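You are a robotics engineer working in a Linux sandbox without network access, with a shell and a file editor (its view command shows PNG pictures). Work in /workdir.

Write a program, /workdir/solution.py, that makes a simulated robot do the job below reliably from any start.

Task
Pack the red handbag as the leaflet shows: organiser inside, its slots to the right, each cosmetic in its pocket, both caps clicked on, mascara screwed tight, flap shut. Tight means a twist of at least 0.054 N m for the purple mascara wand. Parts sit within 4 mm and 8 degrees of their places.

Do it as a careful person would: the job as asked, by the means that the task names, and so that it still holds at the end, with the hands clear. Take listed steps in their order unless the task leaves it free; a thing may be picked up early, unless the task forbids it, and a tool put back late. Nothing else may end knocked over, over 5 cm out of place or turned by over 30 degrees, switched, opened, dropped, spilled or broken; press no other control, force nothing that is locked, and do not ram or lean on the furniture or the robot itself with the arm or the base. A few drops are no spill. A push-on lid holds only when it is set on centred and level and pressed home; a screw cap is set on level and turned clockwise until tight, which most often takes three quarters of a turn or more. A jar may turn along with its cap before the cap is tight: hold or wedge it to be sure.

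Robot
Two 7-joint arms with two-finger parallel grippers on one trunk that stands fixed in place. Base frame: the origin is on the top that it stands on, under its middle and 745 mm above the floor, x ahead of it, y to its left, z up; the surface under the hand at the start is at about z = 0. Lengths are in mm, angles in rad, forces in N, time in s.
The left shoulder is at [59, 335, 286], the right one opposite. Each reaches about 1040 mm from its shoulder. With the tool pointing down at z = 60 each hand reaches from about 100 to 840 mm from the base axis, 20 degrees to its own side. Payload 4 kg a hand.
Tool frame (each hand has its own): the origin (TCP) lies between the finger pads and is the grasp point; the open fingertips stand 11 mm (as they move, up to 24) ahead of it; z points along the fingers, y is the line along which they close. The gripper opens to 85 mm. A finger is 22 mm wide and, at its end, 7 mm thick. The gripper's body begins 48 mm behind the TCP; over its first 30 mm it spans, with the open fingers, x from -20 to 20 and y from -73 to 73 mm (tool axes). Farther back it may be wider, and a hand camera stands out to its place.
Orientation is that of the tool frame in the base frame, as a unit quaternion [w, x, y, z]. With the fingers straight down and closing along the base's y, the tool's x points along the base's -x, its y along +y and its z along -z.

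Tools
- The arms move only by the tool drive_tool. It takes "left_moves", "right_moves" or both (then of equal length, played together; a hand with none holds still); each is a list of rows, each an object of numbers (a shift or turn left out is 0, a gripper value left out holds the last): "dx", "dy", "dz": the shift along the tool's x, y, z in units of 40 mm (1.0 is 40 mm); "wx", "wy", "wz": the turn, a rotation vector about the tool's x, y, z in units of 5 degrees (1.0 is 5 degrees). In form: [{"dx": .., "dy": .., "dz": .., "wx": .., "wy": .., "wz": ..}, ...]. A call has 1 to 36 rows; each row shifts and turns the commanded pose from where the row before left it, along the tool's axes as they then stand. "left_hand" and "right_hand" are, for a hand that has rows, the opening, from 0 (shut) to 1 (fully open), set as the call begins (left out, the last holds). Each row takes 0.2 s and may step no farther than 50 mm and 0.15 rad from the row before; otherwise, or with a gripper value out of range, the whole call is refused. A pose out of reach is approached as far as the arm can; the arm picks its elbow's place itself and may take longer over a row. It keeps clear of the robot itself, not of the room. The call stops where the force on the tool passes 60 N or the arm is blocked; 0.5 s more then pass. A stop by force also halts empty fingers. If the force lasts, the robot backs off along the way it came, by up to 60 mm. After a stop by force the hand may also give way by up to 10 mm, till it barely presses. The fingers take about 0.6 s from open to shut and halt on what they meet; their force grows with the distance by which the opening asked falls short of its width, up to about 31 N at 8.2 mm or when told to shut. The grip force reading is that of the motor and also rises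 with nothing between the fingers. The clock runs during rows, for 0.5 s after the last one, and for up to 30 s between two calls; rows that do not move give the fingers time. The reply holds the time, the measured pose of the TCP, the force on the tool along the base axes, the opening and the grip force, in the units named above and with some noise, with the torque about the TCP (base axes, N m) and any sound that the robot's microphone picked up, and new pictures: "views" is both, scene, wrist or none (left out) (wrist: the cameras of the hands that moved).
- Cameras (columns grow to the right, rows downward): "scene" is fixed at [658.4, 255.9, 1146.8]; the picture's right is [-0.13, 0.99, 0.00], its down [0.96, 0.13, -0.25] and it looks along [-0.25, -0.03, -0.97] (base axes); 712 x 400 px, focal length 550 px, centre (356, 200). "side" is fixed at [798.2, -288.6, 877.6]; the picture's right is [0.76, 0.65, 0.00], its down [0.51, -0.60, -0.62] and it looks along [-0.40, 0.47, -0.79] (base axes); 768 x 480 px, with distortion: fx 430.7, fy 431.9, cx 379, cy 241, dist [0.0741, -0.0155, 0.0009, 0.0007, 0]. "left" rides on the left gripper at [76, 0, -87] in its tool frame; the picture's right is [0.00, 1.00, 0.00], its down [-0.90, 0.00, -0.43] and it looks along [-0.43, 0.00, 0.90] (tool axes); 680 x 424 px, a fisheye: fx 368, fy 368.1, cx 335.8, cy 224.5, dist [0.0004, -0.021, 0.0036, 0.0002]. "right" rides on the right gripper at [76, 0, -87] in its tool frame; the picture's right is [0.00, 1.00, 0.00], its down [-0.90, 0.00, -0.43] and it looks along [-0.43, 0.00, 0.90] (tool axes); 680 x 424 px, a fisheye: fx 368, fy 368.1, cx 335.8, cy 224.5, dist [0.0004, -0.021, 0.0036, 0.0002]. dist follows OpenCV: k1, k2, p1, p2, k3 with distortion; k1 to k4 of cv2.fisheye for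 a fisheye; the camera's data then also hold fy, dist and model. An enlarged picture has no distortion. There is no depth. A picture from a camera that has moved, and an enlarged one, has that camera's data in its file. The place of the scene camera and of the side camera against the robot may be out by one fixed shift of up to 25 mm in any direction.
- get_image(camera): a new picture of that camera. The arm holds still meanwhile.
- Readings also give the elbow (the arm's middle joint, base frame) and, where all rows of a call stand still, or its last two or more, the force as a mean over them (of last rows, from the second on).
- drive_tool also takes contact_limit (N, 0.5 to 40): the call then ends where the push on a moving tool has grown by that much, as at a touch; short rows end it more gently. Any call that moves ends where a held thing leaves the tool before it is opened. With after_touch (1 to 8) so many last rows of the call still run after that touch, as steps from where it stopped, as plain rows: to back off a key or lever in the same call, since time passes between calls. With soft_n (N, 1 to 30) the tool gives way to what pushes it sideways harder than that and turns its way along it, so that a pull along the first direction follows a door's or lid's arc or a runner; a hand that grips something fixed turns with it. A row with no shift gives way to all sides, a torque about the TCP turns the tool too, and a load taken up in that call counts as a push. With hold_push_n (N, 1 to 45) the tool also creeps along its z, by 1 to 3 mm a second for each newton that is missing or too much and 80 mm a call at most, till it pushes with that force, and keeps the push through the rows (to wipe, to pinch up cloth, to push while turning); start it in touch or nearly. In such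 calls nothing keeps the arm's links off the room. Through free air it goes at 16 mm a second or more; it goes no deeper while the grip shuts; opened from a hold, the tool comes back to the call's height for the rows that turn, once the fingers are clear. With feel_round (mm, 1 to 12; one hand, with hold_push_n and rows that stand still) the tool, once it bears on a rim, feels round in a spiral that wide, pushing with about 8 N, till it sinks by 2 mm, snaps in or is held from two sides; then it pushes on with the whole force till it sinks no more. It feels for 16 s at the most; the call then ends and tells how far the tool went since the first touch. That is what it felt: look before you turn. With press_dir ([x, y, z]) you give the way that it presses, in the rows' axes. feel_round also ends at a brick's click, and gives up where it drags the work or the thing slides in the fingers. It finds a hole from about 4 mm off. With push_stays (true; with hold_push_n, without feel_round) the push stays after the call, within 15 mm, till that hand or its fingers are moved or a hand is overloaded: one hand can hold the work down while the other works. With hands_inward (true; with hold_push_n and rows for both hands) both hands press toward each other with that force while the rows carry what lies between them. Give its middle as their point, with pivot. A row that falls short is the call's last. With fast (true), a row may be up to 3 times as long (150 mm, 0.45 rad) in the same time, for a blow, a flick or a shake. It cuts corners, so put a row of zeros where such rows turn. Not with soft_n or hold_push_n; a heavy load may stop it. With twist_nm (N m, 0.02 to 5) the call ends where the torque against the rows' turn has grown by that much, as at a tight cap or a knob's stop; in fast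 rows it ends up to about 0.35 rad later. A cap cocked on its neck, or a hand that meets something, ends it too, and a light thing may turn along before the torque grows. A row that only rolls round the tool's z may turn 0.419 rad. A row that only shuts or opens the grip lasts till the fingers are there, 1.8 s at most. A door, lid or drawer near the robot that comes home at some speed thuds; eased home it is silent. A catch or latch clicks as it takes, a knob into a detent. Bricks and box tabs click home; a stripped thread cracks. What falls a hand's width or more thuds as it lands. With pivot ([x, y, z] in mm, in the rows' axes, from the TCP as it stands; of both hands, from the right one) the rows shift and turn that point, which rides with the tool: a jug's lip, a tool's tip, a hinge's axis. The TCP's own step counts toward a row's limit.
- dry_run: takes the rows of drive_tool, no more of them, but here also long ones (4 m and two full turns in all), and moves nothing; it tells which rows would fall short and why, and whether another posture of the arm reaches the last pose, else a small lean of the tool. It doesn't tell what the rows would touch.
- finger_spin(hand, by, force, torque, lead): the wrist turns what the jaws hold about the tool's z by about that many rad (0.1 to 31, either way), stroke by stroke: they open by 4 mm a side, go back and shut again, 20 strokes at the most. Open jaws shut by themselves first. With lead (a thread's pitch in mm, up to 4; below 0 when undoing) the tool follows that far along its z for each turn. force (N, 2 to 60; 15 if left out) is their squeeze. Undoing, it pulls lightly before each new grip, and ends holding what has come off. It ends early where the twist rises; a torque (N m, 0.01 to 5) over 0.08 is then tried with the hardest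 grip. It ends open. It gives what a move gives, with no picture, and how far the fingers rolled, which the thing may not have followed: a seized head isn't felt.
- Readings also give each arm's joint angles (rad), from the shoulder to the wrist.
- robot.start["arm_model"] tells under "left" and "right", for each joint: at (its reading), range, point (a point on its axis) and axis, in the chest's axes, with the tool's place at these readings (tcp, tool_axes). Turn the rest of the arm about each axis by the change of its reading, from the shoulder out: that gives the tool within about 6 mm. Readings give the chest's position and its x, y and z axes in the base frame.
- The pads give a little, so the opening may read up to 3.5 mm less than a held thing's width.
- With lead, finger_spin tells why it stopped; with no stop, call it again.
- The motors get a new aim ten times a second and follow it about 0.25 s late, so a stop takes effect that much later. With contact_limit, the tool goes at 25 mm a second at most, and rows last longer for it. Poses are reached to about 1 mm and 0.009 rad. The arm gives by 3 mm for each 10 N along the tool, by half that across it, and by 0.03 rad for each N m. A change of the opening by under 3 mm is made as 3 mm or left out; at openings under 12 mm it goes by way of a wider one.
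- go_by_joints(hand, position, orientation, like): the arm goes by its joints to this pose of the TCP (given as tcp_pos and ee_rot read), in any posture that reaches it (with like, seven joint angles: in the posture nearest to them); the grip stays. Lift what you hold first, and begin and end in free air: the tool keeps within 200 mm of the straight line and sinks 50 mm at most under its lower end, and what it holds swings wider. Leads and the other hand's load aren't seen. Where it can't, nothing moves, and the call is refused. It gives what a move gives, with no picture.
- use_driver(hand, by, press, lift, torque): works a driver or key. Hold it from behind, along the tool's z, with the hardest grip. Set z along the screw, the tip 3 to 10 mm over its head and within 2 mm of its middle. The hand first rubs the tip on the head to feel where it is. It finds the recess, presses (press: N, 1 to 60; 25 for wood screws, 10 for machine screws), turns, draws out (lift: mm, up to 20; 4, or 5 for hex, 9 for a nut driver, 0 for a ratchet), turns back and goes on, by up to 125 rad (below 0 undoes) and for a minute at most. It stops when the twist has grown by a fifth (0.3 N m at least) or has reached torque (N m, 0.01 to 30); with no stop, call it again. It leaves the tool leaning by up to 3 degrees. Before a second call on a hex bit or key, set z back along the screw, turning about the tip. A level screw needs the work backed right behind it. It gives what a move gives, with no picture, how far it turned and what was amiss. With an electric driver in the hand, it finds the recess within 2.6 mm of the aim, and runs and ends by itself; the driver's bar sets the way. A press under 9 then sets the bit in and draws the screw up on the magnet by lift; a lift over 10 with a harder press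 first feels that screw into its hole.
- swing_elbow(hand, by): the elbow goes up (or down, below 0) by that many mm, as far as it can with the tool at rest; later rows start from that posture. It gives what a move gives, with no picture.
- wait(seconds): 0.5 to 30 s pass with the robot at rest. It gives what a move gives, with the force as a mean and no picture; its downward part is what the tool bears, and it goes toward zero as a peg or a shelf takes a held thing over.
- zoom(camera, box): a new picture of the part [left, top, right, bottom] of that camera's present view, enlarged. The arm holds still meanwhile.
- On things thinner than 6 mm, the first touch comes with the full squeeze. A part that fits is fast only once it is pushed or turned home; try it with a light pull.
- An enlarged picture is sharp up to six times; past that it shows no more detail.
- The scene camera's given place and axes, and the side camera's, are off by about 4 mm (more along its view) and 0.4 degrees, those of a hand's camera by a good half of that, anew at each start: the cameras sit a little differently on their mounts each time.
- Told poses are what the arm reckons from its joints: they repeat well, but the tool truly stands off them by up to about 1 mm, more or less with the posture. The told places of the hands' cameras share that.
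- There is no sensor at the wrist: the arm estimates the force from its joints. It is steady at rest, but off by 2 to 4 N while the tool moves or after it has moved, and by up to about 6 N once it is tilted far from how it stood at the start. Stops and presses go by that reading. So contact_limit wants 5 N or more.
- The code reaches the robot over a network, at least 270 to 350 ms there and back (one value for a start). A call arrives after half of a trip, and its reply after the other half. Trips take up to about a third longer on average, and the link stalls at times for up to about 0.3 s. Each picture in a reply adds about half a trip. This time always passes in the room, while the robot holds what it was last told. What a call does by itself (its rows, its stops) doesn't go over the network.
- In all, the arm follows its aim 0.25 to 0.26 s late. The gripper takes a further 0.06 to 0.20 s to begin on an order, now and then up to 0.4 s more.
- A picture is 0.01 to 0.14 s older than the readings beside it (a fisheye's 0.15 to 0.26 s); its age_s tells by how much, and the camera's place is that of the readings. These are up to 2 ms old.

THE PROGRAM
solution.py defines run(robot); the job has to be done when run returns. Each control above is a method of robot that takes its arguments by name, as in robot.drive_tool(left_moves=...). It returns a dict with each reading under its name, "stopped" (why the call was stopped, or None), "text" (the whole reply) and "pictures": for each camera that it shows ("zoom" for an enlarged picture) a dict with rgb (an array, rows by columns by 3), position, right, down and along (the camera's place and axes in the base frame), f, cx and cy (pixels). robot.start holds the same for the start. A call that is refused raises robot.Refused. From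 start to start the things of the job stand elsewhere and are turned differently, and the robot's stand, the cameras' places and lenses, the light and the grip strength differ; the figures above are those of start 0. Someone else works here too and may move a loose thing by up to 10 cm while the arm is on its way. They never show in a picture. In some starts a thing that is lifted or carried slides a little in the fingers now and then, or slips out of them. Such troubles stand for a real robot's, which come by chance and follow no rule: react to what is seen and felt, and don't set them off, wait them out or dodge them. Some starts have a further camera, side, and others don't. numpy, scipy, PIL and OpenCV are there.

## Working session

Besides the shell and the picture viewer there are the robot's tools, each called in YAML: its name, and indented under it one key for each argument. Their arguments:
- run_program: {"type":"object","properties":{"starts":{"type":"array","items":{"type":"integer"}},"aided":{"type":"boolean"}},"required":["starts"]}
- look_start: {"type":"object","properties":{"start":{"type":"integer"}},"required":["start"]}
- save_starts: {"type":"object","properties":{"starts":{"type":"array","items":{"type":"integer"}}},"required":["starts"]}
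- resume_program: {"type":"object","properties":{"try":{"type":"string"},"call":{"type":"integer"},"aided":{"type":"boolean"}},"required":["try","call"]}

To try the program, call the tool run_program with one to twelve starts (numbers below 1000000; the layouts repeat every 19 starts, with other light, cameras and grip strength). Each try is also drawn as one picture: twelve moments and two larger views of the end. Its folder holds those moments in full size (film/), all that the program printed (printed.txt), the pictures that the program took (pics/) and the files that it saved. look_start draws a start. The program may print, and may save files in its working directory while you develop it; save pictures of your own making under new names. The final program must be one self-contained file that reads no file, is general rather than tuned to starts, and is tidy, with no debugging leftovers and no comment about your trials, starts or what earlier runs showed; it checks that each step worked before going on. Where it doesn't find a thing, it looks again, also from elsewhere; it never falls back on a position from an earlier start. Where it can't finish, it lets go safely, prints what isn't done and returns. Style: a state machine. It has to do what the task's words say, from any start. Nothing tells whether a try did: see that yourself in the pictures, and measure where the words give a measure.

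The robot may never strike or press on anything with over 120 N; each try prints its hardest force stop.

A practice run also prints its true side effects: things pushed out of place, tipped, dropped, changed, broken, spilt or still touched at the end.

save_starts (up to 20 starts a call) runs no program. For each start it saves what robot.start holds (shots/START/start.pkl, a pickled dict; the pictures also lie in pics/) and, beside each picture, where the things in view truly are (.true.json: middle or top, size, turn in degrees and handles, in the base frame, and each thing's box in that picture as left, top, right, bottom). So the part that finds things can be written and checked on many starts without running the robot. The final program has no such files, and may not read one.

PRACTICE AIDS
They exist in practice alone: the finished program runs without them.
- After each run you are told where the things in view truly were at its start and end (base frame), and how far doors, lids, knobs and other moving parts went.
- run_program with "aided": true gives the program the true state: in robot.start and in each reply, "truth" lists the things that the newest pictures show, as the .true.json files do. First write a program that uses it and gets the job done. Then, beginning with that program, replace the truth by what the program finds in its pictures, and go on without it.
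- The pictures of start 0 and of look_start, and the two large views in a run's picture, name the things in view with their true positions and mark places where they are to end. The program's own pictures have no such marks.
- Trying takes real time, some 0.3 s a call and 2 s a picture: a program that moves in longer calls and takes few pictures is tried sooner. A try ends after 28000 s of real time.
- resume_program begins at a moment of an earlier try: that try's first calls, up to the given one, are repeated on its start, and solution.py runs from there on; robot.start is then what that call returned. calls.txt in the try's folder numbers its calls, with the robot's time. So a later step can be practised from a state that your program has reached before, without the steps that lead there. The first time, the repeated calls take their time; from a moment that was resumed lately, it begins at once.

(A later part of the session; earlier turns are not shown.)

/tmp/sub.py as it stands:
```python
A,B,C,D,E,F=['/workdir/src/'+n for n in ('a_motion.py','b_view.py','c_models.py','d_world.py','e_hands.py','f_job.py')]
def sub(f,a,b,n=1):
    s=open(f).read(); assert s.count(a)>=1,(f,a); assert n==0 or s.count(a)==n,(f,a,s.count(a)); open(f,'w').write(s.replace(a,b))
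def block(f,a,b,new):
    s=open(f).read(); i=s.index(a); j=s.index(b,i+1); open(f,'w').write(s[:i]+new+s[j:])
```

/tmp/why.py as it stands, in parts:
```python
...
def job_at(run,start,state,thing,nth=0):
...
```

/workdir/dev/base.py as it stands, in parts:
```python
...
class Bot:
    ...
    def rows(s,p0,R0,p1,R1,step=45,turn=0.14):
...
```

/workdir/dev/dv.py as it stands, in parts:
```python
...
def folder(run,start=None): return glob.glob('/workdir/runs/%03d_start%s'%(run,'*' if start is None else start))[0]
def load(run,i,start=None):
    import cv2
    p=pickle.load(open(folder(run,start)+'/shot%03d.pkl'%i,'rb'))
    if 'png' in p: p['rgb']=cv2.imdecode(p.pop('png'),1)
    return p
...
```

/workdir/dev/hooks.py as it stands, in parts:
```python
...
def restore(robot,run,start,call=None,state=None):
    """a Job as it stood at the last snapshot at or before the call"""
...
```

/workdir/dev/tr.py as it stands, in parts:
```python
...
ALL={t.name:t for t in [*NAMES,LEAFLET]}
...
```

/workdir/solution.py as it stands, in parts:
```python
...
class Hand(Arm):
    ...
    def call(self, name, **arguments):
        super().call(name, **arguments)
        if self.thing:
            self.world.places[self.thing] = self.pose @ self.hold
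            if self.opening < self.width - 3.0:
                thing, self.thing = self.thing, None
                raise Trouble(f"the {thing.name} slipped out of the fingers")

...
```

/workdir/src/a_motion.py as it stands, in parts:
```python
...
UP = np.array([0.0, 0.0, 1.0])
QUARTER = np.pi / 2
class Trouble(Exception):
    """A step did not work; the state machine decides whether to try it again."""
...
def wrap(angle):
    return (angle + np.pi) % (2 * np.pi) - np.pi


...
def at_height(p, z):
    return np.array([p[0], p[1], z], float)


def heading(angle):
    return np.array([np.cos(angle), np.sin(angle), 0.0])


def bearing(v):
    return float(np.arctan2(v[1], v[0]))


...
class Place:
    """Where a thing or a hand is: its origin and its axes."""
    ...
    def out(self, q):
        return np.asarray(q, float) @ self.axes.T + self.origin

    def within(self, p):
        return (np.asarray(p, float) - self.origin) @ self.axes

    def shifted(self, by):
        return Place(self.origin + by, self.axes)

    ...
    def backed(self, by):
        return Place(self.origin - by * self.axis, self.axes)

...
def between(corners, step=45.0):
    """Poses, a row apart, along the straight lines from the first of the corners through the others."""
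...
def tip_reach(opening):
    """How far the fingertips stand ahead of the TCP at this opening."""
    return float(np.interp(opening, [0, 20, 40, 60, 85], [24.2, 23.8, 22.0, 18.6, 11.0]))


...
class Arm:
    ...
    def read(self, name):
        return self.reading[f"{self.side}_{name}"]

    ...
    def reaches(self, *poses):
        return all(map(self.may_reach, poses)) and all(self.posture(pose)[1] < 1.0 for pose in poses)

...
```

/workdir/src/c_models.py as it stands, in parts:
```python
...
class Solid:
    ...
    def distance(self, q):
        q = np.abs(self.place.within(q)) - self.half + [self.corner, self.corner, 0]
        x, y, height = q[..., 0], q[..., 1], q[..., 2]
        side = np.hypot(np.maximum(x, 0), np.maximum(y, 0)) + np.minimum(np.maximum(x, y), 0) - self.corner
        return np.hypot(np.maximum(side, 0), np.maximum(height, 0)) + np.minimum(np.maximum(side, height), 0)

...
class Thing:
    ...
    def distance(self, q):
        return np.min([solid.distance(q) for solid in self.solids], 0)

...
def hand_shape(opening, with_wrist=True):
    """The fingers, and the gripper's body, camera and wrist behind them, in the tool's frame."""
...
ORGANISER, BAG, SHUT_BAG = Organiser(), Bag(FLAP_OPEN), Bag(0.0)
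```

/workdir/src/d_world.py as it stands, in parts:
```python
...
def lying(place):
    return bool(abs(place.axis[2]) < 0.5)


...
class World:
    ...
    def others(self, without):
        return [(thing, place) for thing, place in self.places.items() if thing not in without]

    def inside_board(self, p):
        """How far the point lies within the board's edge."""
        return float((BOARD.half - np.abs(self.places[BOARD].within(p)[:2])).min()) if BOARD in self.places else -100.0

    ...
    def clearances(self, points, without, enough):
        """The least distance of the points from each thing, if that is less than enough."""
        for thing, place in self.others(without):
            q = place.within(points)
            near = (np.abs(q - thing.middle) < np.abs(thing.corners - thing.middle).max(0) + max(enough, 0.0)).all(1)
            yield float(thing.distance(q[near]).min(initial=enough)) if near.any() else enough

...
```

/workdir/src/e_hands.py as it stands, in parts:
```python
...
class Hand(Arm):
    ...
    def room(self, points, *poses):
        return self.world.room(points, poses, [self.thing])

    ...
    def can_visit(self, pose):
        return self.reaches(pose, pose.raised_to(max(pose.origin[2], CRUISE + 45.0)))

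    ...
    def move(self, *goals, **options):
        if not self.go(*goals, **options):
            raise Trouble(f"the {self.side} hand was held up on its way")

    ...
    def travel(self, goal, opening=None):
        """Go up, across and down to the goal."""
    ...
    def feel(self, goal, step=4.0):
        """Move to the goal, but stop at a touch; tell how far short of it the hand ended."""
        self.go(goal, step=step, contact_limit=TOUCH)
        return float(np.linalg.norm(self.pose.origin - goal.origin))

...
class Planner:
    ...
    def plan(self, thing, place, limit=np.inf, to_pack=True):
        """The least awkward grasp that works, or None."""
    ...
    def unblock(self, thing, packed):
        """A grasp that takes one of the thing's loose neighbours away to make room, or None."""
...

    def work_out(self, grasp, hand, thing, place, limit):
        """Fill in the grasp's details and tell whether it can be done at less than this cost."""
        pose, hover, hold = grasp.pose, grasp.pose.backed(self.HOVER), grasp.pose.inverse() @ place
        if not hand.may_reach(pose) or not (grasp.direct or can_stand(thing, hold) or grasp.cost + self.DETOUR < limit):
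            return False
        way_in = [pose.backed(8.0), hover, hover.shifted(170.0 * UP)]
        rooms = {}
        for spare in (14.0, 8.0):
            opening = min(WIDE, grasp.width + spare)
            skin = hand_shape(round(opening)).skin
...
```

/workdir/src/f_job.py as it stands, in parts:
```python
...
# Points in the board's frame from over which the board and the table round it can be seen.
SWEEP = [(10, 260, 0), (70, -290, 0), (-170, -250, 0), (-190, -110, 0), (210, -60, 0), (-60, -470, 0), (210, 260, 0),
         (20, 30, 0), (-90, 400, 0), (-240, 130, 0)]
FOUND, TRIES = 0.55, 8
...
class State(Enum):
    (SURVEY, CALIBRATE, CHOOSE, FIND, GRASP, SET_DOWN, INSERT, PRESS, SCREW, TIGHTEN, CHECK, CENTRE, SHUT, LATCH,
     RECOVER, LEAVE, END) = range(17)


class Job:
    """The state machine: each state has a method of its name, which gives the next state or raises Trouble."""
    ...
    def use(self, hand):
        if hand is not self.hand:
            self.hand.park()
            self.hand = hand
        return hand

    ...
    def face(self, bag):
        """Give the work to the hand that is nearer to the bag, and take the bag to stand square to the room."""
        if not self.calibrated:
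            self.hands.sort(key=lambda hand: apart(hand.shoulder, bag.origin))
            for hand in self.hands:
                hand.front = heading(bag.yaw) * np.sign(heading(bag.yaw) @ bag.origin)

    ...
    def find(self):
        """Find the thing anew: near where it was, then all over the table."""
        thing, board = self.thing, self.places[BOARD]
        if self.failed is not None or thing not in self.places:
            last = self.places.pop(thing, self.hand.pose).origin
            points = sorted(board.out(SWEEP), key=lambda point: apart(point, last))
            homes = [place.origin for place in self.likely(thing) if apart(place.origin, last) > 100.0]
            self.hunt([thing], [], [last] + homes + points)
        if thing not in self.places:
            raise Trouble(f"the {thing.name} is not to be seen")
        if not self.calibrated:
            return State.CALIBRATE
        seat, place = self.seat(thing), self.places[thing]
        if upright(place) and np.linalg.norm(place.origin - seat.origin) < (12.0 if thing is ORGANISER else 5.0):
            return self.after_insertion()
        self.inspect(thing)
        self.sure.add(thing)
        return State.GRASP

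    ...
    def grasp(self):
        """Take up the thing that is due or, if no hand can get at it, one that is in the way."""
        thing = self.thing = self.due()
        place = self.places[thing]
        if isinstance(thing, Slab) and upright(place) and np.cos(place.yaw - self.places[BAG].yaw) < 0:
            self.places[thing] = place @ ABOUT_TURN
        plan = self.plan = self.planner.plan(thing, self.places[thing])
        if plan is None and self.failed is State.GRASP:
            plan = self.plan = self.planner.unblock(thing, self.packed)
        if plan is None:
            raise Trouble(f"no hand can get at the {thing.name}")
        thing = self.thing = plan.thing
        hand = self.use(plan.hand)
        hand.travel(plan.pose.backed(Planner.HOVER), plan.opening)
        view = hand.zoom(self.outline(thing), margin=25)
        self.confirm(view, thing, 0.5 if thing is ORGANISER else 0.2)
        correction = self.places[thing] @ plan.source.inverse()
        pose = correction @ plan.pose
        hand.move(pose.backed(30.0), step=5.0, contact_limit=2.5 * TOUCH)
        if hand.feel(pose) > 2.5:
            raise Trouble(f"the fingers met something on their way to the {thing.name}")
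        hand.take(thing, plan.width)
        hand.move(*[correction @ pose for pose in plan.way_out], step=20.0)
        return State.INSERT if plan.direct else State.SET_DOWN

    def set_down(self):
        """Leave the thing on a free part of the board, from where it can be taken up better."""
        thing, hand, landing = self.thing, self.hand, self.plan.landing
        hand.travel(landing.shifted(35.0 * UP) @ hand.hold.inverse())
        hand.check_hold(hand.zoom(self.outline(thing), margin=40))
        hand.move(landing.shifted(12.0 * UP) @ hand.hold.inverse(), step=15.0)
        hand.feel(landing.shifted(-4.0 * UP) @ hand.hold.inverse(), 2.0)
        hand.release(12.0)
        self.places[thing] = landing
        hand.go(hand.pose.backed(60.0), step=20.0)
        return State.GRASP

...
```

View /workdir/runs/057_start163/film.png

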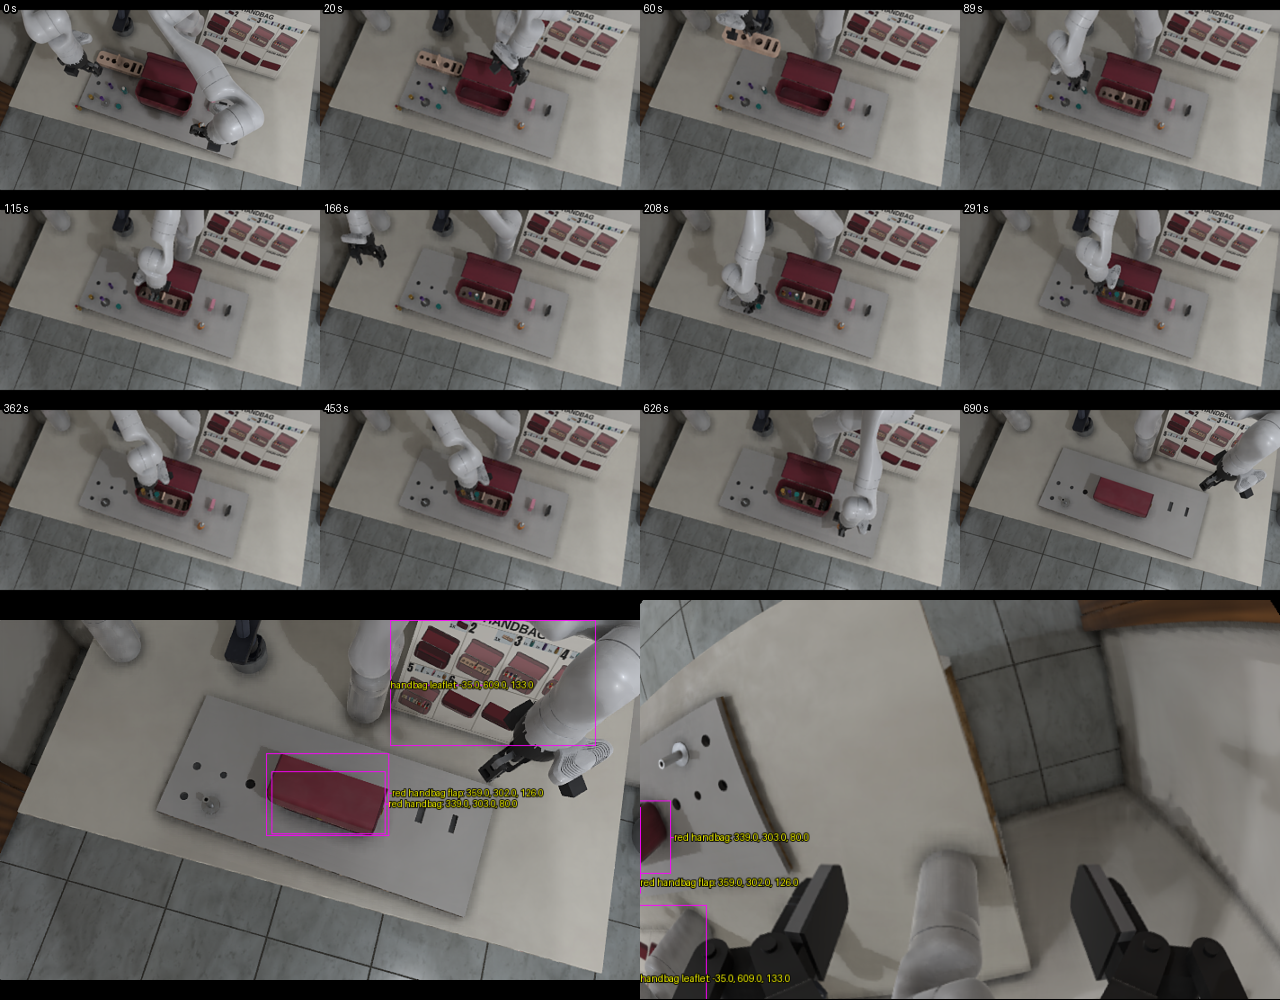

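```bash
mkdir -p /tmp/ends; cat > /tmp/ends/057.txt <<'EOF'
152 356 293 90 | 356 294 78 90 | 357 198 71 | 357 230 66 | 357 262 75 | 355 327 82 | 356 363 71 90 | 355 394 65 90 | 357 198 90 | 357 230 91 | 357 262 108
153 375 303 88 | 375 304 78 88 | 373 208 71 | 374 240 66 | 374 273 75 | 376 337 82 | 378 373 71 88 | 378 406 65 88 | 373 208 90 | 374 240 91 | 374 273 108
154 366 314 91 | 367 315 78 91 | 369 219 71 | 368 252 66 | 368 284 75 | 366 349 82 | 366 385 71 90 | 366 416 65 91 | 369 219 90 | 368 252 91 | 368 284 108
155 346 328 88 | 347 328 78 88 | 344 231 71 | 345 264 66 | 346 296 75 | 349 361 82 | 349 397 71 89 | 349 429 65 88 | 344 231 90 | 345 264 91 | 346 296 108
156 344 327 88 | 344 328 78 88 | 341 232 71 | 343 264 66 | 343 297 75 | 346 362 82 | 348 397 71 88 | 348 429 65 86 | 341 232 90 | 343 264 91 | 343 297 108
158 348 312 86 | 348 313 78 86 | 341 217 71 | 344 250 66 | 346 282 75 | 351 346 82 | 354 382 71 85 | 356 413 65 86 | 341 217 90 | 344 250 91 | 346 282 108
160 344 310 86 | 345 311 78 86 | 338 215 71 | 340 248 66 | 343 280 75 | 347 344 82 | 350 380 71 86 | 352 412 65 86 | 338 216 91 | 340 248 91 | 343 280 108
161 313 304 88 | 313 304 78 88 | 310 209 71 | 311 241 66 | 312 273 75 | 314 338 82 | 314 373 71 87 | 316 405 65 88 | 310 209 90 | 311 241 91 | 312 273 108
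162 437 191 44 | 438 190 78 44 | 370 124 71 | 393 146 66 | 416 169 75 | 462 214 82 | 488 237 71 44 | 511 260 65 45 | 370 124 90 | 393 146 91 | 416 169 109
163 339 303 86 | 341 302 78 86 | 333 205 71 | 336 238 66 | 339 272 75 | 343 335 82 | 346 370 71 86 | 349 402 65 86 | 333 205 90 | 336 238 91 | 339 272 108
166 376 329 89 | 377 329 78 89 | 375 233 71 | 376 266 66 | 377 297 75 | 378 363 82 | 379 398 71 89 | 379 430 65 89 | 375 233 90 | 376 266 91 | 377 297 108
167 316 307 92 | 317 307 78 92 | 320 210 71 | 319 243 66 | 318 275 75 | 315 340 82 | 315 376 71 92 | 313 407 65 92 | 320 210 90 | 319 243 91 | 318 275 109
EOF
cat > /tmp/ends/chk.py <<'EOF'
import sys,numpy as np
Y=[0,-96,-64,-31,33,69,101,-96,-64,-31]; Z=[78,71,66,75,82,71,65,90.3,91,108.3]
for l in open(sys.argv[1]):
    p=[list(map(float,x.split())) for x in l.split('|')]; s,bx,by,b=p[0]
    def off(x,y,a,first): 
        u=np.array([np.cos(np.radians(a)),np.sin(np.radians(a))])
        return [np.linalg.norm([*(np.array(q[:2])-[x,y]-yy*u),q[2]-z]) for q,yy,z in zip(p[1:],Y,Z)][first:]
    ob=off(bx,by,b,0); oo=off(*p[1][:2],p[1][3],1)
    print(int(s),'organiser in bag %.1f mm, parts vs organiser max %.1f, vs bag max %.1f, turn max %.0f'%(ob[0],max(oo),max(ob),max(abs((q[3]-b+90)%180-90) for q in p[1:] if len(q)>3)))
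EOF
python3 /tmp/ends/chk.py /tmp/ends/057.txt
```

```text
152 organiser in bag 1.0 mm, parts vs organiser max 1.4, vs bag max 1.4, turn max 0
153 organiser in bag 1.0 mm, parts vs organiser max 1.4, vs bag max 2.1, turn max 0
154 organiser in bag 1.4 mm, parts vs organiser max 1.1, vs bag max 2.3, turn max 1
155 organiser in bag 1.0 mm, parts vs organiser max 1.5, vs bag max 1.8, turn max 1
156 organiser in bag 1.0 mm, parts vs organiser max 1.6, vs bag max 2.2, turn max 2
158 organiser in bag 1.0 mm, parts vs organiser max 1.2, vs bag max 1.9, turn max 1
160 organiser in bag 1.4 mm, parts vs organiser max 1.1, vs bag max 2.0, turn max 0
161 organiser in bag 0.0 mm, parts vs organiser max 1.4, vs bag max 1.4, turn max 1
162 organiser in bag 1.4 mm, parts vs organiser max 1.3, vs bag max 2.4, turn max 1
163 organiser in bag 2.2 mm, parts vs organiser max 1.8, vs bag max 3.4, turn max 0
166 organiser in bag 1.0 mm, parts vs organiser max 1.2, vs bag max 1.9, turn max 0
167 organiser in bag 1.0 mm, parts vs organiser max 1.2, vs bag max 1.5, turn max 0
```

```bash
cd /workdir; for d in runs/0{3[5-9],4[0-9],5[0-7]}_start*; do [ -f $d/printed.txt ] || continue; if ! grep -q CHAOS $d/printed.txt && ! grep -q "CHAOS" $d/solution.py; then n=$(grep -c "slipped out" $d/printed.txt); echo "$(basename $d) slips=$n $(tail -1 $d/printed.txt | cut -c1-50) | $(grep 'slipped out' $d/printed.txt | sed 's/ slipped out of the fingers//' | tr '\n' ';')"; fi; done > /tmp/all.txt; wc -l /tmp/all.txt; grep -v "slips=0" /tmp/all.txt | cut -c1-170; echo; grep "slips=0" /tmp/all.txt | grep -v "packed and shut" | cut -c1-120
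```

```text
103 /tmp/all.txt
041_start35 slips=1 The handbag is packed and shut. | set_down: the lipstick cap;
041_start48 slips=1 The handbag is packed and shut. | grasp: the blusher compact;
041_start56 slips=3 The handbag is packed and shut. | set_down: the perfume;insert: the perfume;grasp: the lipstick cap;
041_start70 slips=1 The handbag is packed and shut. | grasp: the mascara wand;
045_start77 slips=1 The handbag is packed and shut. | grasp: the lipstick cap;
045_start80 slips=1 The handbag is packed and shut. | grasp: the lipstick;
045_start83 slips=1 The handbag is packed and shut. | grasp: the serum;
046_start87 slips=2 The handbag is packed and shut. | grasp: the lipstick cap;grasp: the serum;
046_start91 slips=1 The handbag is packed and shut. | grasp: the perfume;
046_start93 slips=1 The handbag is packed and shut. | grasp: the lipstick cap;
046_start95 slips=2 The handbag is packed and shut. | grasp: the organiser;set_down: the lipstick cap;
046_start96 slips=1 Not done: mascara, lipstick, perfume cap, lipstick | insert: the mascara;
047_start108 slips=1 The handbag is packed and shut. | set_down: the lipstick cap;
047_start96 slips=3 Not done: blusher compact, highlighter carton, ser | grasp: the organiser;grasp: the mascara wand;grasp: the blusher compact;
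057_start153 slips=1 The handbag is packed and shut. | grasp: the lipstick;
057_start160 slips=1 The handbag is packed and shut. | grasp: the organiser;

036_start47 slips=0 Not done: flap. | 
037_start35 slips=0 Not done: perfume cap, lipstick cap, mascara wand, | 
037_start48 slips=0 Not done: perfume cap, lipstick cap, mascara wand, | 
037_start56 slips=0 Not done: organiser, perfume, mascara, lipstick, p | 
038_start48 slips=0 (0, 4) [413.1 169.  142.4] F [0.2, 2.2, 1.9] op 0. | 
039_start48 slips=0 <run_path>.Trouble: the left hand was held up on i | 
040_start10 slips=0 <run_path>.Trouble: the left hand was held up on i | 
040_start48 slips=0 <run_path>.Trouble: the left hand was held up on i | 
042_start70 slips=0     rel 69 wand 29.0 [49.0, 132.0] tube 98.0 | 
043_start71 slips=0 32 None touch 156.7 turned 2.00 False z 155.5 rel  | 
044_start48 slips=0 32 None touch 153.5 turned 1.99 False z 152.3 rel  | 
045_start82 slips=0 Not done: highlighter carton, serum, flap. | 
047_start109 slips=0 Not done: organiser, perfume, mascara, lipstick, p | 
050_start109 slips=0 go_by_joints was refused: it found no way there; n | 
051_start109 slips=0 ok [1.881, -0.271, 2.405, 1.447, 0.185, 1.496, -0. | 
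052_start109 slips=0 300 True [0.787, -0.222, 1.264, 1.731, 0.213, 1.48 | 
053_start113 slips=0 Not done: perfume, mascara, lipstick, perfume cap, | 
054_start113 slips=0  | 
056_start14 slips=0 Not done: organiser, perfume, mascara, lipstick, p | 
056_start15 slips=0 Not done: organiser, perfume, mascara, lipstick, p | 
056_start3 slips=0 Not done: organiser, perfume, mascara, lipstick, p | 
056_start4 slips=0 Not done: organiser, perfume, mascara, lipstick, p | 
056_start6 slips=0 Not done: organiser, perfume, mascara, lipstick, p | 
056_start9 slips=0 Not done: organiser, perfume, mascara, lipstick, p | 
```

```bash
cd /workdir; python3 - <<'EOF'
exec(open('/tmp/sub.py').read())
sub(E,'''    def work_out(self, grasp, hand, thing, place, limit):
''','''    def sweep(self, thing, place):
        """A hand and the path of its shut fingers that push the thing along the board to where it can be grasped, or None."""
        axis = bearing(place.axis) if lying(place) else place.yaw
        for length, turn in product((45.0, 90.0, 140.0), range(4)):
            way = heading(axis + turn * QUARTER)
            slide = [place.shifted(3.0 * UP + along * way) for along in (8.0, length + 15.0)]
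            if self.world.inside_board(slide[1].out(thing.middle)) > 10.0 and self.world.room(thing.skin, slide, [thing]) > 1.0:
                pusher = self.pusher(thing, place, way, length)
                if pusher and self.plan(thing, place.shifted(length * way)):
                    return pusher
        return None

    def pusher(self, thing, place, way, length):
        """The same for one way and length."""
        skin, floor = hand_shape(0).skin, place.out(thing.skin)[:, 2].min()
        for lean, hand, turn in product((0.0, 0.3, -0.3, 0.55, -0.55), self.hands, (1, 3, 0, 2)):
            tips = at_height(place.out(thing.body.place.origin), floor + 3.0 + 11.0 * abs(np.sin(lean)))
            pose = Place.hand(tips, bearing(way) + turn * QUARTER, lean).backed(tip_reach(0.0))
            while thing.distance(place.within(pose.out(skin))).min() < 3.0:
                pose = pose.shifted(-1.5 * way)
            end = pose.shifted((length + 3.0) * way)
            path = [pose.backed(self.HOVER), pose, end, end.shifted(-5.0 * way), end.shifted(-5.0 * way).backed(self.HOVER)]
            if (self.world.room(skin, [path[0].shifted(170.0 * UP), *path, path[-1].shifted(170.0 * UP)], [thing], 2.0) > 1.5
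                    and hand.reaches(pose, end) and hand.can_visit(path[0]) and hand.can_visit(path[-1])):
                return hand, path
        return None

    def work_out(self, grasp, hand, thing, place, limit):
''')
sub(F,'''            plan = self.plan = self.planner.unblock(thing, self.packed)
''','''            plan = self.plan = self.planner.unblock(thing, self.packed)
            if plan is None:
                return State.SWEEP
''')
sub(F,'''    def set_down(self):
''','''    def sweep(self):
        """Push a thing that the hands can't get round into the open."""
        thing, self.failed = self.thing, State.SWEEP
        pusher = self.planner.sweep(thing, self.places[thing])
        if pusher is None:
            raise Trouble(f"the {thing.name} can't be pushed into the open")
        hand, (above, start, end, *away) = self.use(pusher[0]), pusher[1]
        hand.travel(above, 0.0)
        if hand.feel(start) > 2.5 or hand.feel(end) > 2.5:
            raise Trouble(f"the fingers met something beside the {thing.name}")
        hand.move(*away, step=20.0)
        self.places[thing] = self.places[thing].shifted(end.origin - start.origin)
        return State.FIND

    def set_down(self):
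''')
sub(F,'''    (SURVEY, CALIBRATE, CHOOSE, FIND, GRASP, SET_DOWN, INSERT, PRESS, SCREW, TIGHTEN, CHECK, CENTRE, SHUT, LATCH,
     RECOVER, LEAVE, END) = range(17)''','''    (SURVEY, CALIBRATE, CHOOSE, FIND, GRASP, SWEEP, SET_DOWN, INSERT, PRESS, SCREW, TIGHTEN, CHECK, CENTRE, SHUT, LATCH,
     RECOVER, LEAVE, END) = range(18)''')
s=open(F).read().replace('SWEEP = [','LOOKOUTS = [').replace('SWEEP[','LOOKOUTS[').replace('out(SWEEP)','out(LOOKOUTS)').replace('''(210, 260, 0),
         (20, 30, 0)''','''(210, 260, 0),
            (20, 30, 0)'''); open(F,'w').write(s)
EOF
grep -n "SWEEP\|LOOKOUTS" src/*.py dev/*.py /tmp/*.py | cut -c1-150
cat > /tmp/sw.py <<'EOF'
exec(open('/tmp/why.py').read().split("if __name__")[0])
for run,start,n in ((55,109,'mascara wand'),(55,96,'serum')):
    J=job_at(run,start,'grasp',n,-1); th=ALL[n]; t0=time.process_time(); r=J.planner.sweep(th,J.places[th])
    print(n,r and (r[0].side,r[1][1].origin.round(),r[1][2].origin.round(),r[1][1].axis.round(2),round(np.degrees(r[1][1].psi))),time.process_time()-t0)
EOF
python3 /tmp/sw.py; cat /tmp/mc.py
```

```text
src/f_job.py:5:LOOKOUTS = [(10, 260, 0), (70, -290, 0), (-170, -250, 0), (-190, -110, 0), (210, -60, 0), (-60, -470, 0), (210, 260, 0),
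src/f_job.py:13:    (SURVEY, CALIBRATE, CHOOSE, FIND, GRASP, SWEEP, SET_DOWN, INSERT, PRESS, SCREW, TIGHTEN, CHECK, CENTRE, SHUT, LATCH,
src/f_job.py:199:        for point in board.out(LOOKOUTS[:2]):
src/f_job.py:207:        self.hunt(missing, self.views, list(board.out(LOOKOUTS[2:])))
src/f_job.py:245:            points = sorted(board.out(LOOKOUTS), key=lambda point: apart(point, last))
src/f_job.py:288:                return State.SWEEP
src/f_job.py:307:        thing, self.failed = self.thing, State.SWEEP
mascara wand ('left', array([390., 168.,  51.]), array([382., 121.,  51.]), array([ 0.05,  0.29, -0.96]), 81) 1.738368816
serum ('left', array([299., 473.,  51.]), array([347., 474.,  51.]), array([ 0.01, -0.3 , -0.96]), 91) 4.911742867999999
import sys,time
exec(open('/workdir/dev/tr.py').read())
run,start,seed,N=map(int,sys.argv[1:5])
class R:
    start=pickle.load(open(folder(run,start)+'/start.pkl','rb'))
    class Refused(Exception): pass
d=[x for x in states(run,start) if x['state']=='choose'][0]
rng=np.random.default_rng(seed)
for it in range(N):
    J=Job(R())
    for n in ('handbag','work board','wand stand','leaflet'): J.places[ALL[n]]=Place(*d['places'][n])
    J.face(J.places[BAG]); board=J.places[BOARD]
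    k=(int(sys.argv[5]) if len(sys.argv)>5 else 1+it%9); th=ORDER[k]
    J.places[ORGANISER]=J.seat(ORGANISER); J.packed=list(ORDER[:k])
    for t in ORDER[1:]: J.places[t]=J.seat(t) if t in J.packed else board@Place(RESTS[t])
    rest=J.places.pop(th)
    while True:
        s=rng.uniform()**3
        p=rest.origin*(1-s)+J.seat(th).origin*s+rng.normal(0,35,3)
        P=[a for g in postures(th) for a in g if abs(a[2,2])<.5 and abs(a[2,0])<.5]; ax=about_z(rng.uniform(0,7))@P[0]
        if J.world.in_bag(p): continue
        pl=J.world.resting(th,ax,p,BOARD_TOP if J.world.inside_board(p)>0 else 0.)
        if min(J.world.clearances(pl.out(th.skin)+[0,0,.3],[],5.))>0: break
    J.places[th]=pl; t0=time.time()
    g=J.planner.plan(th,pl); msg=''
    if g is None:
        u=J.planner.unblock(th,J.packed)
        if u:
            J.places[u.thing]=u.landing; g2=J.planner.plan(th,pl); msg='unblock %s -> %s'%(u.thing.name,g2 and round(g2.cost,1))
        else: msg='STUCK'
    q=J.places[BAG].within(pl.out(th.middle))
    print(th.name,q.round(),'LY',round(np.degrees(wrap(bearing(pl.axis)-board.yaw))),g and (g.hand.side[0],round(g.cost,1)),msg,'%.0fs'%(time.time()-t0),flush=True)
```

```bash
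cd /workdir; sed -e "s/        else: msg='STUCK'/        else: msg='SWEEP' if J.planner.sweep(th,pl) else 'STUCK'/" -e "s/s=rng.uniform()\*\*3/s=rng.uniform()**1.2/" /tmp/mc.py > /tmp/mc2.py; (timeout 500 python3 /tmp/mc2.py 53 117 1 70 > /tmp/m1.txt &  timeout 500 python3 /tmp/mc2.py 47 104 2 70 > /tmp/m2.txt; wait); cat /tmp/m1.txt /tmp/m2.txt | wc -l; grep -h "None" /tmp/m1.txt /tmp/m2.txt
```

```text
140
blusher compact [  7. 187.  28.] LY -115 None unblock serum -> None 0s
serum [-40. 134.  36.] LY -157 None STUCK 9s
mascara [ -49. -143.   30.] LY 91 None STUCK 4s
highlighter carton [-59. 136.  30.] LY 18 None STUCK 2s
perfume cap [  48. -125.   34.] LY 41 None SWEEP 1s
perfume [ -23. -137.   34.] LY -17 None STUCK 7s
perfume cap [ 70. -36.  34.] LY 130 None STUCK 3s
blusher compact [-112.  133.   28.] LY 7 None unblock highlighter carton -> None 0s
highlighter carton [-60. 168.  30.] LY -23 None STUCK 6s
lipstick cap [ -65. -114.   32.] LY 61 None STUCK 4s
serum [63. 55. 36.] LY 100 None STUCK 6s
blusher compact [ 33. 160.  28.] LY 50 None unblock serum -> 2.2 1s
blusher compact [ -1. 162.  28.] LY -102 None unblock serum -> None 0s
perfume [ -80. -140.   34.] LY -29 None STUCK 7s
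highlighter carton [-17. 169.  30.] LY -50 None unblock serum -> None 1s
mascara wand [  70. -130.   30.] LY 99 None SWEEP 2s
```

```bash
cd /workdir; cat > /tmp/mc3.py <<'EOF'
src=open('/tmp/mc2.py').read()
head,body=src.split("    J.places[th]=pl; t0=time.time()")
exec(head+"""    J.places[th]=pl
    out=globals().setdefault('out',[]); out.append((th.name,{t.name:(p.origin,p.axes) for t,p in J.places.items()},[t.name for t in J.packed]))
""")
import pickle
lines=open(sys.argv[6] if 0 else '/tmp/m%d.txt'%seed).read().splitlines()
pickle.dump([(run,start,*o) for o,l in zip(out,lines) if 'None' in l],open('/tmp/stuck%d.pkl'%seed,'wb'))
EOF
python3 /tmp/mc3.py 53 117 1 70; python3 /tmp/mc3.py 47 104 2 70
cat > /tmp/stuck.py <<'EOF'
exec(open('/tmp/why.py').read().split("if __name__")[0])
def cases(seeds=(1,2)):
  for s in seeds:
    for run,start,n,places,packed in pickle.load(open('/tmp/stuck%d.pkl'%s,'rb')):
        class R:
            class Refused(Exception): pass
        R.start=pickle.load(open(folder(run,start)+'/start.pkl','rb'))
        J=Job(R())
        for k,v in places.items():
            if k in ALL: J.places[ALL[k]]=Place(*v)
        J.face(J.places[BAG]); J.packed=[ALL[k] for k in packed]
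        yield J,ALL[n]
if __name__=='__main__':
  for J,th in cases():
    place=J.places[th]; W=J.world; P=J.planner; bag=J.places[BAG]
    axis=bearing(place.axis); out=[]
    for turn in range(4):
        way=heading(axis+turn*QUARTER); r='%4.0f:'%np.degrees(wrap(axis+turn*QUARTER-bag.yaw))
        for length in (45.,90.,140.):
            slide = [place.shifted(3.0 * UP + along * way) for along in (8.0, length + 15.0)]
            r+='e' if W.inside_board(slide[1].out(th.middle))<=10 else 'r' if W.room(th.skin,slide,[th])<=1 else 'p' if not P.pusher(th,place,way,length) else 'g' if not P.plan(th,place.shifted(length*way)) else '+'
        out.append(r)
    print('%-20s'%th.name,bag.within(place.out(th.middle)).round(),*out,flush=True)
EOF
python3 /tmp/stuck.py
```

```text
blusher compact      [  7. 187.  28.] -115:rrr  -25:rre   65:ppp  155:rrr
serum                [-40. 134.  36.] -157:gpe  -67:rrr   23:ppp  113:ppp
mascara              [ -49. -143.   30.]   91:rrr -179:gge  -89:ppp    1:rrr
highlighter carton   [-59. 136.  30.]   18:rrr  108:ppp -162:rre  -72:rrr
perfume cap          [  48. -125.   34.]   41:++e  131:rrr -139:g++  -49:ppe
perfume              [ -23. -137.   34.]  -17:prr   73:rrr  163:gpe -107:ppp
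perfume cap          [ 70. -36.  34.]  130:rrr -140:rrr  -50:ppe   40:pee
blusher compact      [-112.  133.   28.]    7:rrr   97:ppp -173:eee  -83:ppp
highlighter carton   [-60. 168.  30.]  -23:rrr   67:ppp  157:gge -113:gpp
lipstick cap         [ -65. -114.   32.]   61:rrr  151:ppe -119:ppp  -29:rrr
serum                [63. 55. 36.]  100:rrr -170:rrr  -80:ppp   10:pee
blusher compact      [ 33. 160.  28.]   50:rrr  140:prr -130:rrr  -40:ppe
blusher compact      [ -1. 162.  28.] -102:rrr  -12:ppe   78:ppp  168:ppp
perfume              [ -80. -140.   34.]  -29:ppp   61:rrr  151:gee -119:ppp
highlighter carton   [-17. 169.  30.]  -50:rrr   40:rrr  130:ppp -140:rrr
mascara wand         [  70. -130.   30.]  100:rrr -170:rrr  -80:+rr   10:pee
```

```bash
cd /workdir; python3 - <<'EOF'
exec(open('/tmp/sub.py').read())
block(E,'    def sweep(self, thing, place):','            slide = [','''    def sweep(self, thing, place):
        """A hand and the path of its shut fingers that push the thing along the board to where it can be grasped, or None."""
        ways = [heading(self.world.places[BAG].yaw + angle) for angle in np.radians(np.arange(0, 360, 30))]
        ways.sort(key=lambda way: abs(np.sin(2 * (bearing(way) - (bearing(place.axis) if lying(place) else place.yaw)))))
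        for length, way in product((45.0, 90.0, 140.0), ways):
''')
sub(E,'''for lean, hand, turn in product((0.0, 0.3, -0.3, 0.55, -0.55), self.hands, (1, 3, 0, 2)):''','''for lean, hand, turn in product((0.0, 0.3, -0.3, 0.55, -0.55, 0.8, -0.8), self.hands, (1, 3, 0, 2, 0.5, 1.5, 2.5, 3.5)):''')
EOF
cat > /tmp/stuck2.py <<'EOF'
exec(open('/tmp/stuck.py').read().split("if __name__=='__main__':\n  for J")[0])
for J,th in cases([int(a) for a in sys.argv[1:]]):
    place=J.places[th]; bag=J.places[BAG]; t0=time.process_time(); r=J.planner.sweep(th,place)
    print('%-20s'%th.name,bag.within(place.out(th.middle)).round(),round(np.degrees(wrap(bearing(place.axis)-bag.yaw))),r and (r[0].side,((r[1][2].origin-r[1][1].origin)@bag.axes).round(),(r[1][1].axis@bag.axes).round(2)),'%.0fs'%(time.process_time()-t0),flush=True)
EOF
python3 /tmp/stuck2.py 1 > /tmp/o1 & python3 /tmp/stuck2.py 2 > /tmp/o2; wait; cat /tmp/o1 /tmp/o2
```

```text
blusher compact      [  7. 187.  28.] -115 None 13s
serum                [-40. 134.  36.] -157 None 44s
mascara              [ -49. -143.   30.] 91 ('left', array([ 24., -42.,   0.]), array([ 0.19,  0.69, -0.7 ])) 15s
highlighter carton   [-59. 136.  30.] 18 None 24s
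perfume cap          [  48. -125.   34.] 41 ('left', array([42., 24.,  0.]), array([-0.15,  0.26, -0.96])) 3s
perfume              [ -23. -137.   34.] -17 None 31s
perfume cap          [ 70. -36.  34.] 130 ('left', array([ -0., -93.,   0.]), array([-0.3 ,  0.  , -0.96])) 20s
blusher compact      [-112.  133.   28.] 7 None 19s
highlighter carton   [-60. 168.  30.] -23 ('left', array([24., 42.,  0.]), array([ 0.19, -0.69, -0.7 ])) 5s
lipstick cap         [ -65. -114.   32.] 61 None 34s
serum                [63. 55. 36.] 100 ('left', array([ 0., 93.,  0.]), array([-0.3 ,  0.  , -0.96])) 20s
blusher compact      [ 33. 160.  28.] 50 None 2s
blusher compact      [ -1. 162.  28.] -102 None 12s
perfume              [ -80. -140.   34.] -29 ('left', array([ 42., -24.,   0.]), array([-0.19,  0.69, -0.7 ])) 8s
highlighter carton   [-17. 169.  30.] -50 None 20s
mascara wand         [  70. -130.   30.] 100 ('left', array([  0., -48.,   0.]), array([-0.3 ,  0.  , -0.96])) 5s
```

```bash
cd /workdir; cat > /tmp/stuck3.py <<'EOF'
exec(open('/tmp/stuck.py').read().split("if __name__=='__main__':\n  for J")[0])
for i,(J,th) in enumerate(cases()):
    if i not in map(int,sys.argv[1:]): continue
    place=J.places[th]; W=J.world; P=J.planner; bag=J.places[BAG]; out=[]
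    for a in range(0,360,30):
        way=heading(bag.yaw+rad(a)); r='%d:'%a
        for length in (45.,90.,140.):
            slide = [place.shifted(3.0 * UP + along * way) for along in (8.0, length + 15.0)]
            r+='e' if W.inside_board(slide[1].out(th.middle))<=10 else 'r' if W.room(th.skin,slide,[th])<=1 else 'p' if not P.pusher(th,place,way,length) else 'g' if not P.plan(th,place.shifted(length*way)) else '+'
        out.append(r)
    print('%-20s'%th.name,bag.within(place.out(th.middle)).round(),*out,flush=True)
EOF
python3 /tmp/stuck3.py 1 3 9 > /tmp/o1 & python3 /tmp/stuck3.py 5 7 14 > /tmp/o2; wait; cat /tmp/o1 /tmp/o2
```

```text
serum                [-40. 134.  36.] 0:rrr 30:ppp 60:ppp 90:ppp 120:ppp 150:ppe 180:gge 210:rre 240:rrr 270:rrr 300:rrr 330:rrr
highlighter carton   [-59. 136.  30.] 0:rrr 30:grr 60:ppp 90:ppp 120:ppp 150:ppe 180:gee 210:rre 240:rrr 270:rrr 300:rrr 330:rrr
lipstick cap         [ -65. -114.   32.] 0:rrr 30:rrr 60:rrr 90:ppp 120:ppp 150:ppe 180:pee 210:ppe 240:ppp 270:ppp 300:ppp 330:rrr
perfume              [ -23. -137.   34.] 0:rrr 30:rrr 60:rrr 90:rrr 120:rrr 150:rrr 180:gge 210:ppp 240:ppp 270:prr 300:ppr 330:prr
blusher compact      [-112.  133.   28.] 0:rrr 30:ppr 60:prr 90:ppp 120:pee 150:eee 180:eee 210:eee 240:pee 270:ppp 300:prr 330:rrr
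highlighter carton   [-17. 169.  30.] 0:rre 30:rrr 60:rrr 90:ppp 120:ppp 150:ggg 180:ppe 210:rrr 240:rrr 270:rrr 300:rrr 330:rrr
```

```bash
cd /workdir; cat > /tmp/stuck4.py <<'EOF'
exec(open('/tmp/stuck.py').read().split("if __name__=='__main__':\n  for J")[0])
from collections import Counter
for i,(J,thing) in enumerate(cases()):
    if i!=int(sys.argv[1]): continue
    place=J.places[thing]; W=J.world; P=J.planner; bag=J.places[BAG]; way=heading(bag.yaw+rad(float(sys.argv[2]))); length=90.
    skin, floor = hand_shape(0).skin, place.out(thing.skin)[:, 2].min(); rows=[]
    for lean,turn in product((0.0, 0.3, -0.3, 0.55, -0.55, 0.8, -0.8), (1, 3, 0, 2, 0.5, 1.5, 2.5, 3.5)):
        tips = at_height(place.out(thing.body.place.origin), floor + 3.0 + 11.0 * abs(np.sin(lean)))
        pose = Place.hand(tips, bearing(way) + turn * QUARTER, lean).backed(tip_reach(0.0))
        while thing.distance(place.within(pose.out(skin))).min() < 3.0: pose = pose.shifted(-1.5 * way)
        end = pose.shifted((length + 3.0) * way)
        def worst(poses):
            pts=np.concatenate([p.out(skin) for p in poses[:1]+between(poses,14)]); return min(zip(W.clearances(pts,[thing],9.),[o.name for o,_ in W.others([thing])]))
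        a=worst([pose]); b=worst([pose.backed(70).shifted(170*UP),pose.backed(70),pose]); c=worst([pose,end]); d=worst([end,end.backed(70),end.backed(70).shifted(170*UP)])
        rows.append((min(a[0],b[0]),lean,turn,bag.within(pose.out([0,0,24])).round(),' | '.join('%.1f %s'%x for x in (a,b,c,d)),[int(h.reaches(pose,end)) for h in J.hands]))
    for r in sorted(rows,key=lambda r:-r[0])[:5]: print(*r[1:])
EOF
python3 /tmp/stuck4.py 5 330; echo; python3 /tmp/stuck4.py 1 30
```

```text
0.8 1.5 [ -84. -105.   33.] 0.5 handbag | 0.5 handbag | -5.8 mascara | -4.5 mascara [1, 1]
-0.8 3.5 [ -84. -105.   33.] 0.5 handbag | 0.5 handbag | -6.8 mascara | -3.6 mascara [1, 1]
-0.8 3 [ -74. -111.   33.] 0.4 handbag | 0.4 handbag | 0.4 handbag | 3.0 work board [1, 0]
0.8 1 [ -74. -111.   33.] -0.7 handbag | -0.7 handbag | -0.7 handbag | 3.0 work board [1, 1]
-0.55 3 [ -74. -111.   31.] -2.0 handbag | -2.0 handbag | -2.4 handbag | 3.0 work board [1, 0]

0.8 2.5 [-103.   94.   33.] -1.4 handbag | -1.4 handbag | -1.4 handbag | 3.0 work board [1, 0]
-0.8 0.5 [-103.   94.   33.] -1.4 handbag | -1.4 handbag | -1.4 handbag | 3.0 work board [1, 0]
-0.8 1 [-95. 100.  33.] -1.5 handbag | -2.1 handbag | -1.5 handbag | 3.0 work board [1, 0]
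0.55 2.5 [-101.   96.   31.] -2.1 handbag | -2.2 handbag | -2.4 handbag | 3.0 work board [1, 0]
0.8 3 [-95. 100.  33.] -2.2 handbag | -2.4 handbag | -2.2 handbag | 3.0 work board [1, 0]
```

```bash
cd /workdir; python3 - <<'EOF'
exec(open('/tmp/sub.py').read())
block(E,'    def sweep(self, thing, place):','    def work_out(','''    def sweep(self, thing, place):
        """A hand and the path of its shut fingers that push the thing along the board to where it can be grasped, or None.

        The thing may graze the bag on its way, and nothing else.
        """
        world, axis = self.world, bearing(place.axis) if lying(place) else place.yaw
        angles = sorted(world.places[BAG].yaw + np.radians(np.arange(0, 360, 30)), key=lambda a: abs(np.sin(2 * (a - axis))))
        for length, angle in product((45.0, 90.0, 140.0), angles):
            slide = [place.shifted(3.0 * UP + along * heading(angle)) for along in (5.0, length + 15.0)]
            if (world.inside_board(slide[1].out(thing.middle)) > 10.0 and world.room(thing.skin, slide, [thing, BAG]) > 1.0
                    and world.room((thing.skin + 2 * thing.middle) / 3, slide, [thing]) > 0.0):
                pusher = next(self.pushers(thing, place, angle, length), None)
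                if pusher and self.plan(thing, place.shifted(length * heading(angle))):
                    return pusher
        return None

    def pushers(self, thing, place, angle, length):
        """The hands and paths that push the thing this way and this far."""
        skin, floor, way = hand_shape(0).skin, place.out(thing.skin)[:, 2].min(), heading(angle)
        for aside, lean, turn in product((0.0, -6.0, 6.0), (0.0, 0.3, -0.3, 0.55, -0.55, 0.8, -0.8), (1, 3, 0, 2)):
            tips = at_height(place.out(thing.body.place.origin), floor + 3.0 + 11.0 * abs(np.sin(lean)))
            start = Place.hand(tips + aside * np.cross(UP, way), angle + turn * QUARTER, lean).backed(tip_reach(0.0))
            while thing.distance(place.within(start.out(skin))).min() < 3.0:
                start = start.shifted(-2.0 * way)
            end, clear = (start.shifted((length + extra) * way) for extra in (3.0, -2.0))
            path = [start.backed(self.HOVER), start, end, clear, clear.backed(self.HOVER)]
            stretches = ([start, end], [start, path[0], path[0].shifted(170.0 * UP)], [*path[3:], path[4].shifted(170.0 * UP)])
            if all(self.world.room(skin, stretch, [thing], 2.0) > 1.5 for stretch in stretches):
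                yield from ((hand, path) for hand in self.hands
                            if hand.reaches(start, end) and hand.can_visit(path[0]) and hand.can_visit(path[4]))

''')
EOF
python3 /tmp/stuck2.py 1 > /tmp/o1 & python3 /tmp/stuck2.py 2 > /tmp/o2; wait; cat /tmp/o1 /tmp/o2; python3 /tmp/sw.py
```

```text
blusher compact      [  7. 187.  28.] -115 None 3s
serum                [-40. 134.  36.] -157 None 17s
mascara              [ -49. -143.   30.] 91 ('left', array([ 42., -24.,   0.]), array([ 0.36,  0.62, -0.7 ])) 5s
highlighter carton   [-59. 136.  30.] 18 None 6s
perfume cap          [  48. -125.   34.] 41 ('left', array([42., 24.,  0.]), array([-0.15,  0.26, -0.96])) 1s
perfume              [ -23. -137.   34.] -17 ('left', array([ 42., -24.,   0.]), array([ 0.36,  0.62, -0.7 ])) 3s
perfume cap          [ 70. -36.  34.] 130 ('left', array([ 24., -42.,   0.]), array([-0.45, -0.26, -0.85])) 20s
blusher compact      [-112.  133.   28.] 7 None 5s
highlighter carton   [-60. 168.  30.] -23 ('left', array([24., 42.,  0.]), array([-0.36, -0.62, -0.7 ])) 4s
lipstick cap         [ -65. -114.   32.] 61 None 8s
serum                [63. 55. 36.] 100 ('left', array([ 0., 93.,  0.]), array([-0.3 ,  0.  , -0.96])) 8s
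blusher compact      [ 33. 160.  28.] 50 None 2s
blusher compact      [ -1. 162.  28.] -102 None 2s
perfume              [ -80. -140.   34.] -29 ('left', array([-48.,   0.,   0.]), array([ 0.  ,  0.52, -0.85])) 4s
highlighter carton   [-17. 169.  30.] -50 None 5s
mascara wand         [  70. -130.   30.] 100 ('left', array([  0., -48.,   0.]), array([-0.3 ,  0.  , -0.96])) 2s
mascara wand ('left', array([388., 171.,  51.]), array([387., 123.,  51.]), array([ 0.01,  0.3 , -0.96]), 89) 1.3052459340000002
serum ('left', array([299., 478.,  51.]), array([347., 477.,  51.]), array([-0.01, -0.3 , -0.96]), 88) 4.246254278
```

```bash
cd /workdir; for s in 109 96; do grep -n "^== \|CHAOS\|TROUBLE" runs/055_start$s/log.txt | grep -B3 -m1 "no hand can get" | cut -c1-100; done
cat > /tmp/mkres.sh <<'EOF'
#!/bin/bash
# run start call state
cat > /workdir/solution.py <<EOT
exec(open('/workdir/dev/hooks.py').read())
def run(robot):
    J=restore(robot,$1,$2,$3); J.face(J.places[BAG]) if not J.calibrated else None
    J.calibrated=False; J.face(J.places[BAG]); J.calibrated=True
    Job.survey=lambda self: State.$4
    ${5:-pass}
    try: J.run()
    except SystemExit: pass
    except Exception: print(traceback.format_exc()[-900:])
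EOT
EOF
chmod +x /tmp/mkres.sh
```

```text
458:== RECOVER mascara wand call 279 t 568.2
464:== FIND mascara wand call 282 t 573.2
477:== GRASP mascara wand call 291 t 590.0
479:!! TROUBLE no hand can get at the mascara wand
865:== RECOVER serum call 569 t 1158.2
871:== FIND serum call 572 t 1164.1
884:== GRASP serum call 581 t 1180.5
886:!! TROUBLE no hand can get at the serum
```

```bash
cd /workdir; /tmp/mkres.sh 55 109 291 GRASP "globals()['STOP']=lambda job,name: name=='screw'"; cat solution.py
```

```text
exec(open('/workdir/dev/hooks.py').read())
def run(robot):
    J=restore(robot,55,109,291); J.face(J.places[BAG]) if not J.calibrated else None
    J.calibrated=False; J.face(J.places[BAG]); J.calibrated=True
    Job.survey=lambda self: State.GRASP
    globals()['STOP']=lambda job,name: name=='screw'
    try: J.run()
    except SystemExit: pass
    except Exception: print(traceback.format_exc()[-900:])
```

resume_program:
  try: "055_start109"
  call: 291
  aided: true

```text
start 109: the program ran to its end; ended at 723 s after 63 calls; force stops 0; side effects: none; picture: runs/058_start109/film.png
truly, at the start (base frame, mm): red handbag middle [376.0, 329.0, 80.0], turned 89.0 degrees; beige organiser middle [267.0, 73.0, 72.0], turned 89.0 degrees; gold lipstick middle [385.0, -1.0, 46.0], turned 89.0 degrees; purple mascara middle [387.0, 69.0, 41.0], turned 89.0 degrees; teal perfume spray middle [492.0, -70.0, 40.0], turned 2.0 degrees; orange serum bottle middle [439.0, 528.0, 69.0], turned 89.0 degrees; pink highlighter carton middle [329.0, 550.0, 46.0], turned 89.0 degrees; black blusher compact middle [330.0, 630.0, 40.0], turned 89.0 degrees; gold lipstick cap middle [465.0, -2.0, 31.0], turned 89.0 degrees; purple mascara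 wand middle [467.0, 68.0, 70.0], turned 89.0 degrees; teal perfume cap middle [468.0, 138.0, 35.0], turned 89.0 degrees; red handbag flap middle [266.0, 331.0, 163.0], turned to 172.0 degrees (shut 0.0, open 172.0); white work board middle [366.0, 329.0, 11.0], turned 89.0 degrees; steel wand stand middle [467.0, 68.0, 49.0], turned 89.0 degrees
truly, at the end (base frame, mm): red handbag middle [376.0, 329.0, 80.0], turned 89.0 degrees; beige organiser middle [376.0, 328.0, 78.0], turned 89.0 degrees; gold lipstick middle [374.0, 232.0, 71.0], turned -51.0 degrees; purple mascara middle [373.0, 264.0, 66.0], turned 96.0 degrees; teal perfume spray middle [376.0, 298.0, 75.0], turned 6.0 degrees; orange serum bottle middle [439.0, 528.0, 69.0], turned 89.0 degrees; pink highlighter carton middle [329.0, 550.0, 46.0], turned 89.0 degrees; black blusher compact middle [330.0, 630.0, 40.0], turned 89.0 degrees; gold lipstick cap middle [374.0, 232.0, 90.0], turned 103.0 degrees; purple mascara wand middle [373.0, 264.0, 95.0], turned -35.0 degrees; teal perfume cap middle [376.0, 297.0, 109.0], turned 24.0 degrees; red handbag flap middle [266.0, 331.0, 163.0], turned to 172.0 degrees (shut 0.0, open 172.0); white work board middle [366.0, 329.0, 11.0], turned 89.0 degrees; steel wand stand middle [467.0, 68.0, 49.0], turned 89.0 degrees
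truly, parts that move: red handbag flap turns from 0 (shut) to 172 (open) degrees: 172 at the start, 172 to 172 on the way, 172 at the end
grasp: no hand can get at the mascara wand
```

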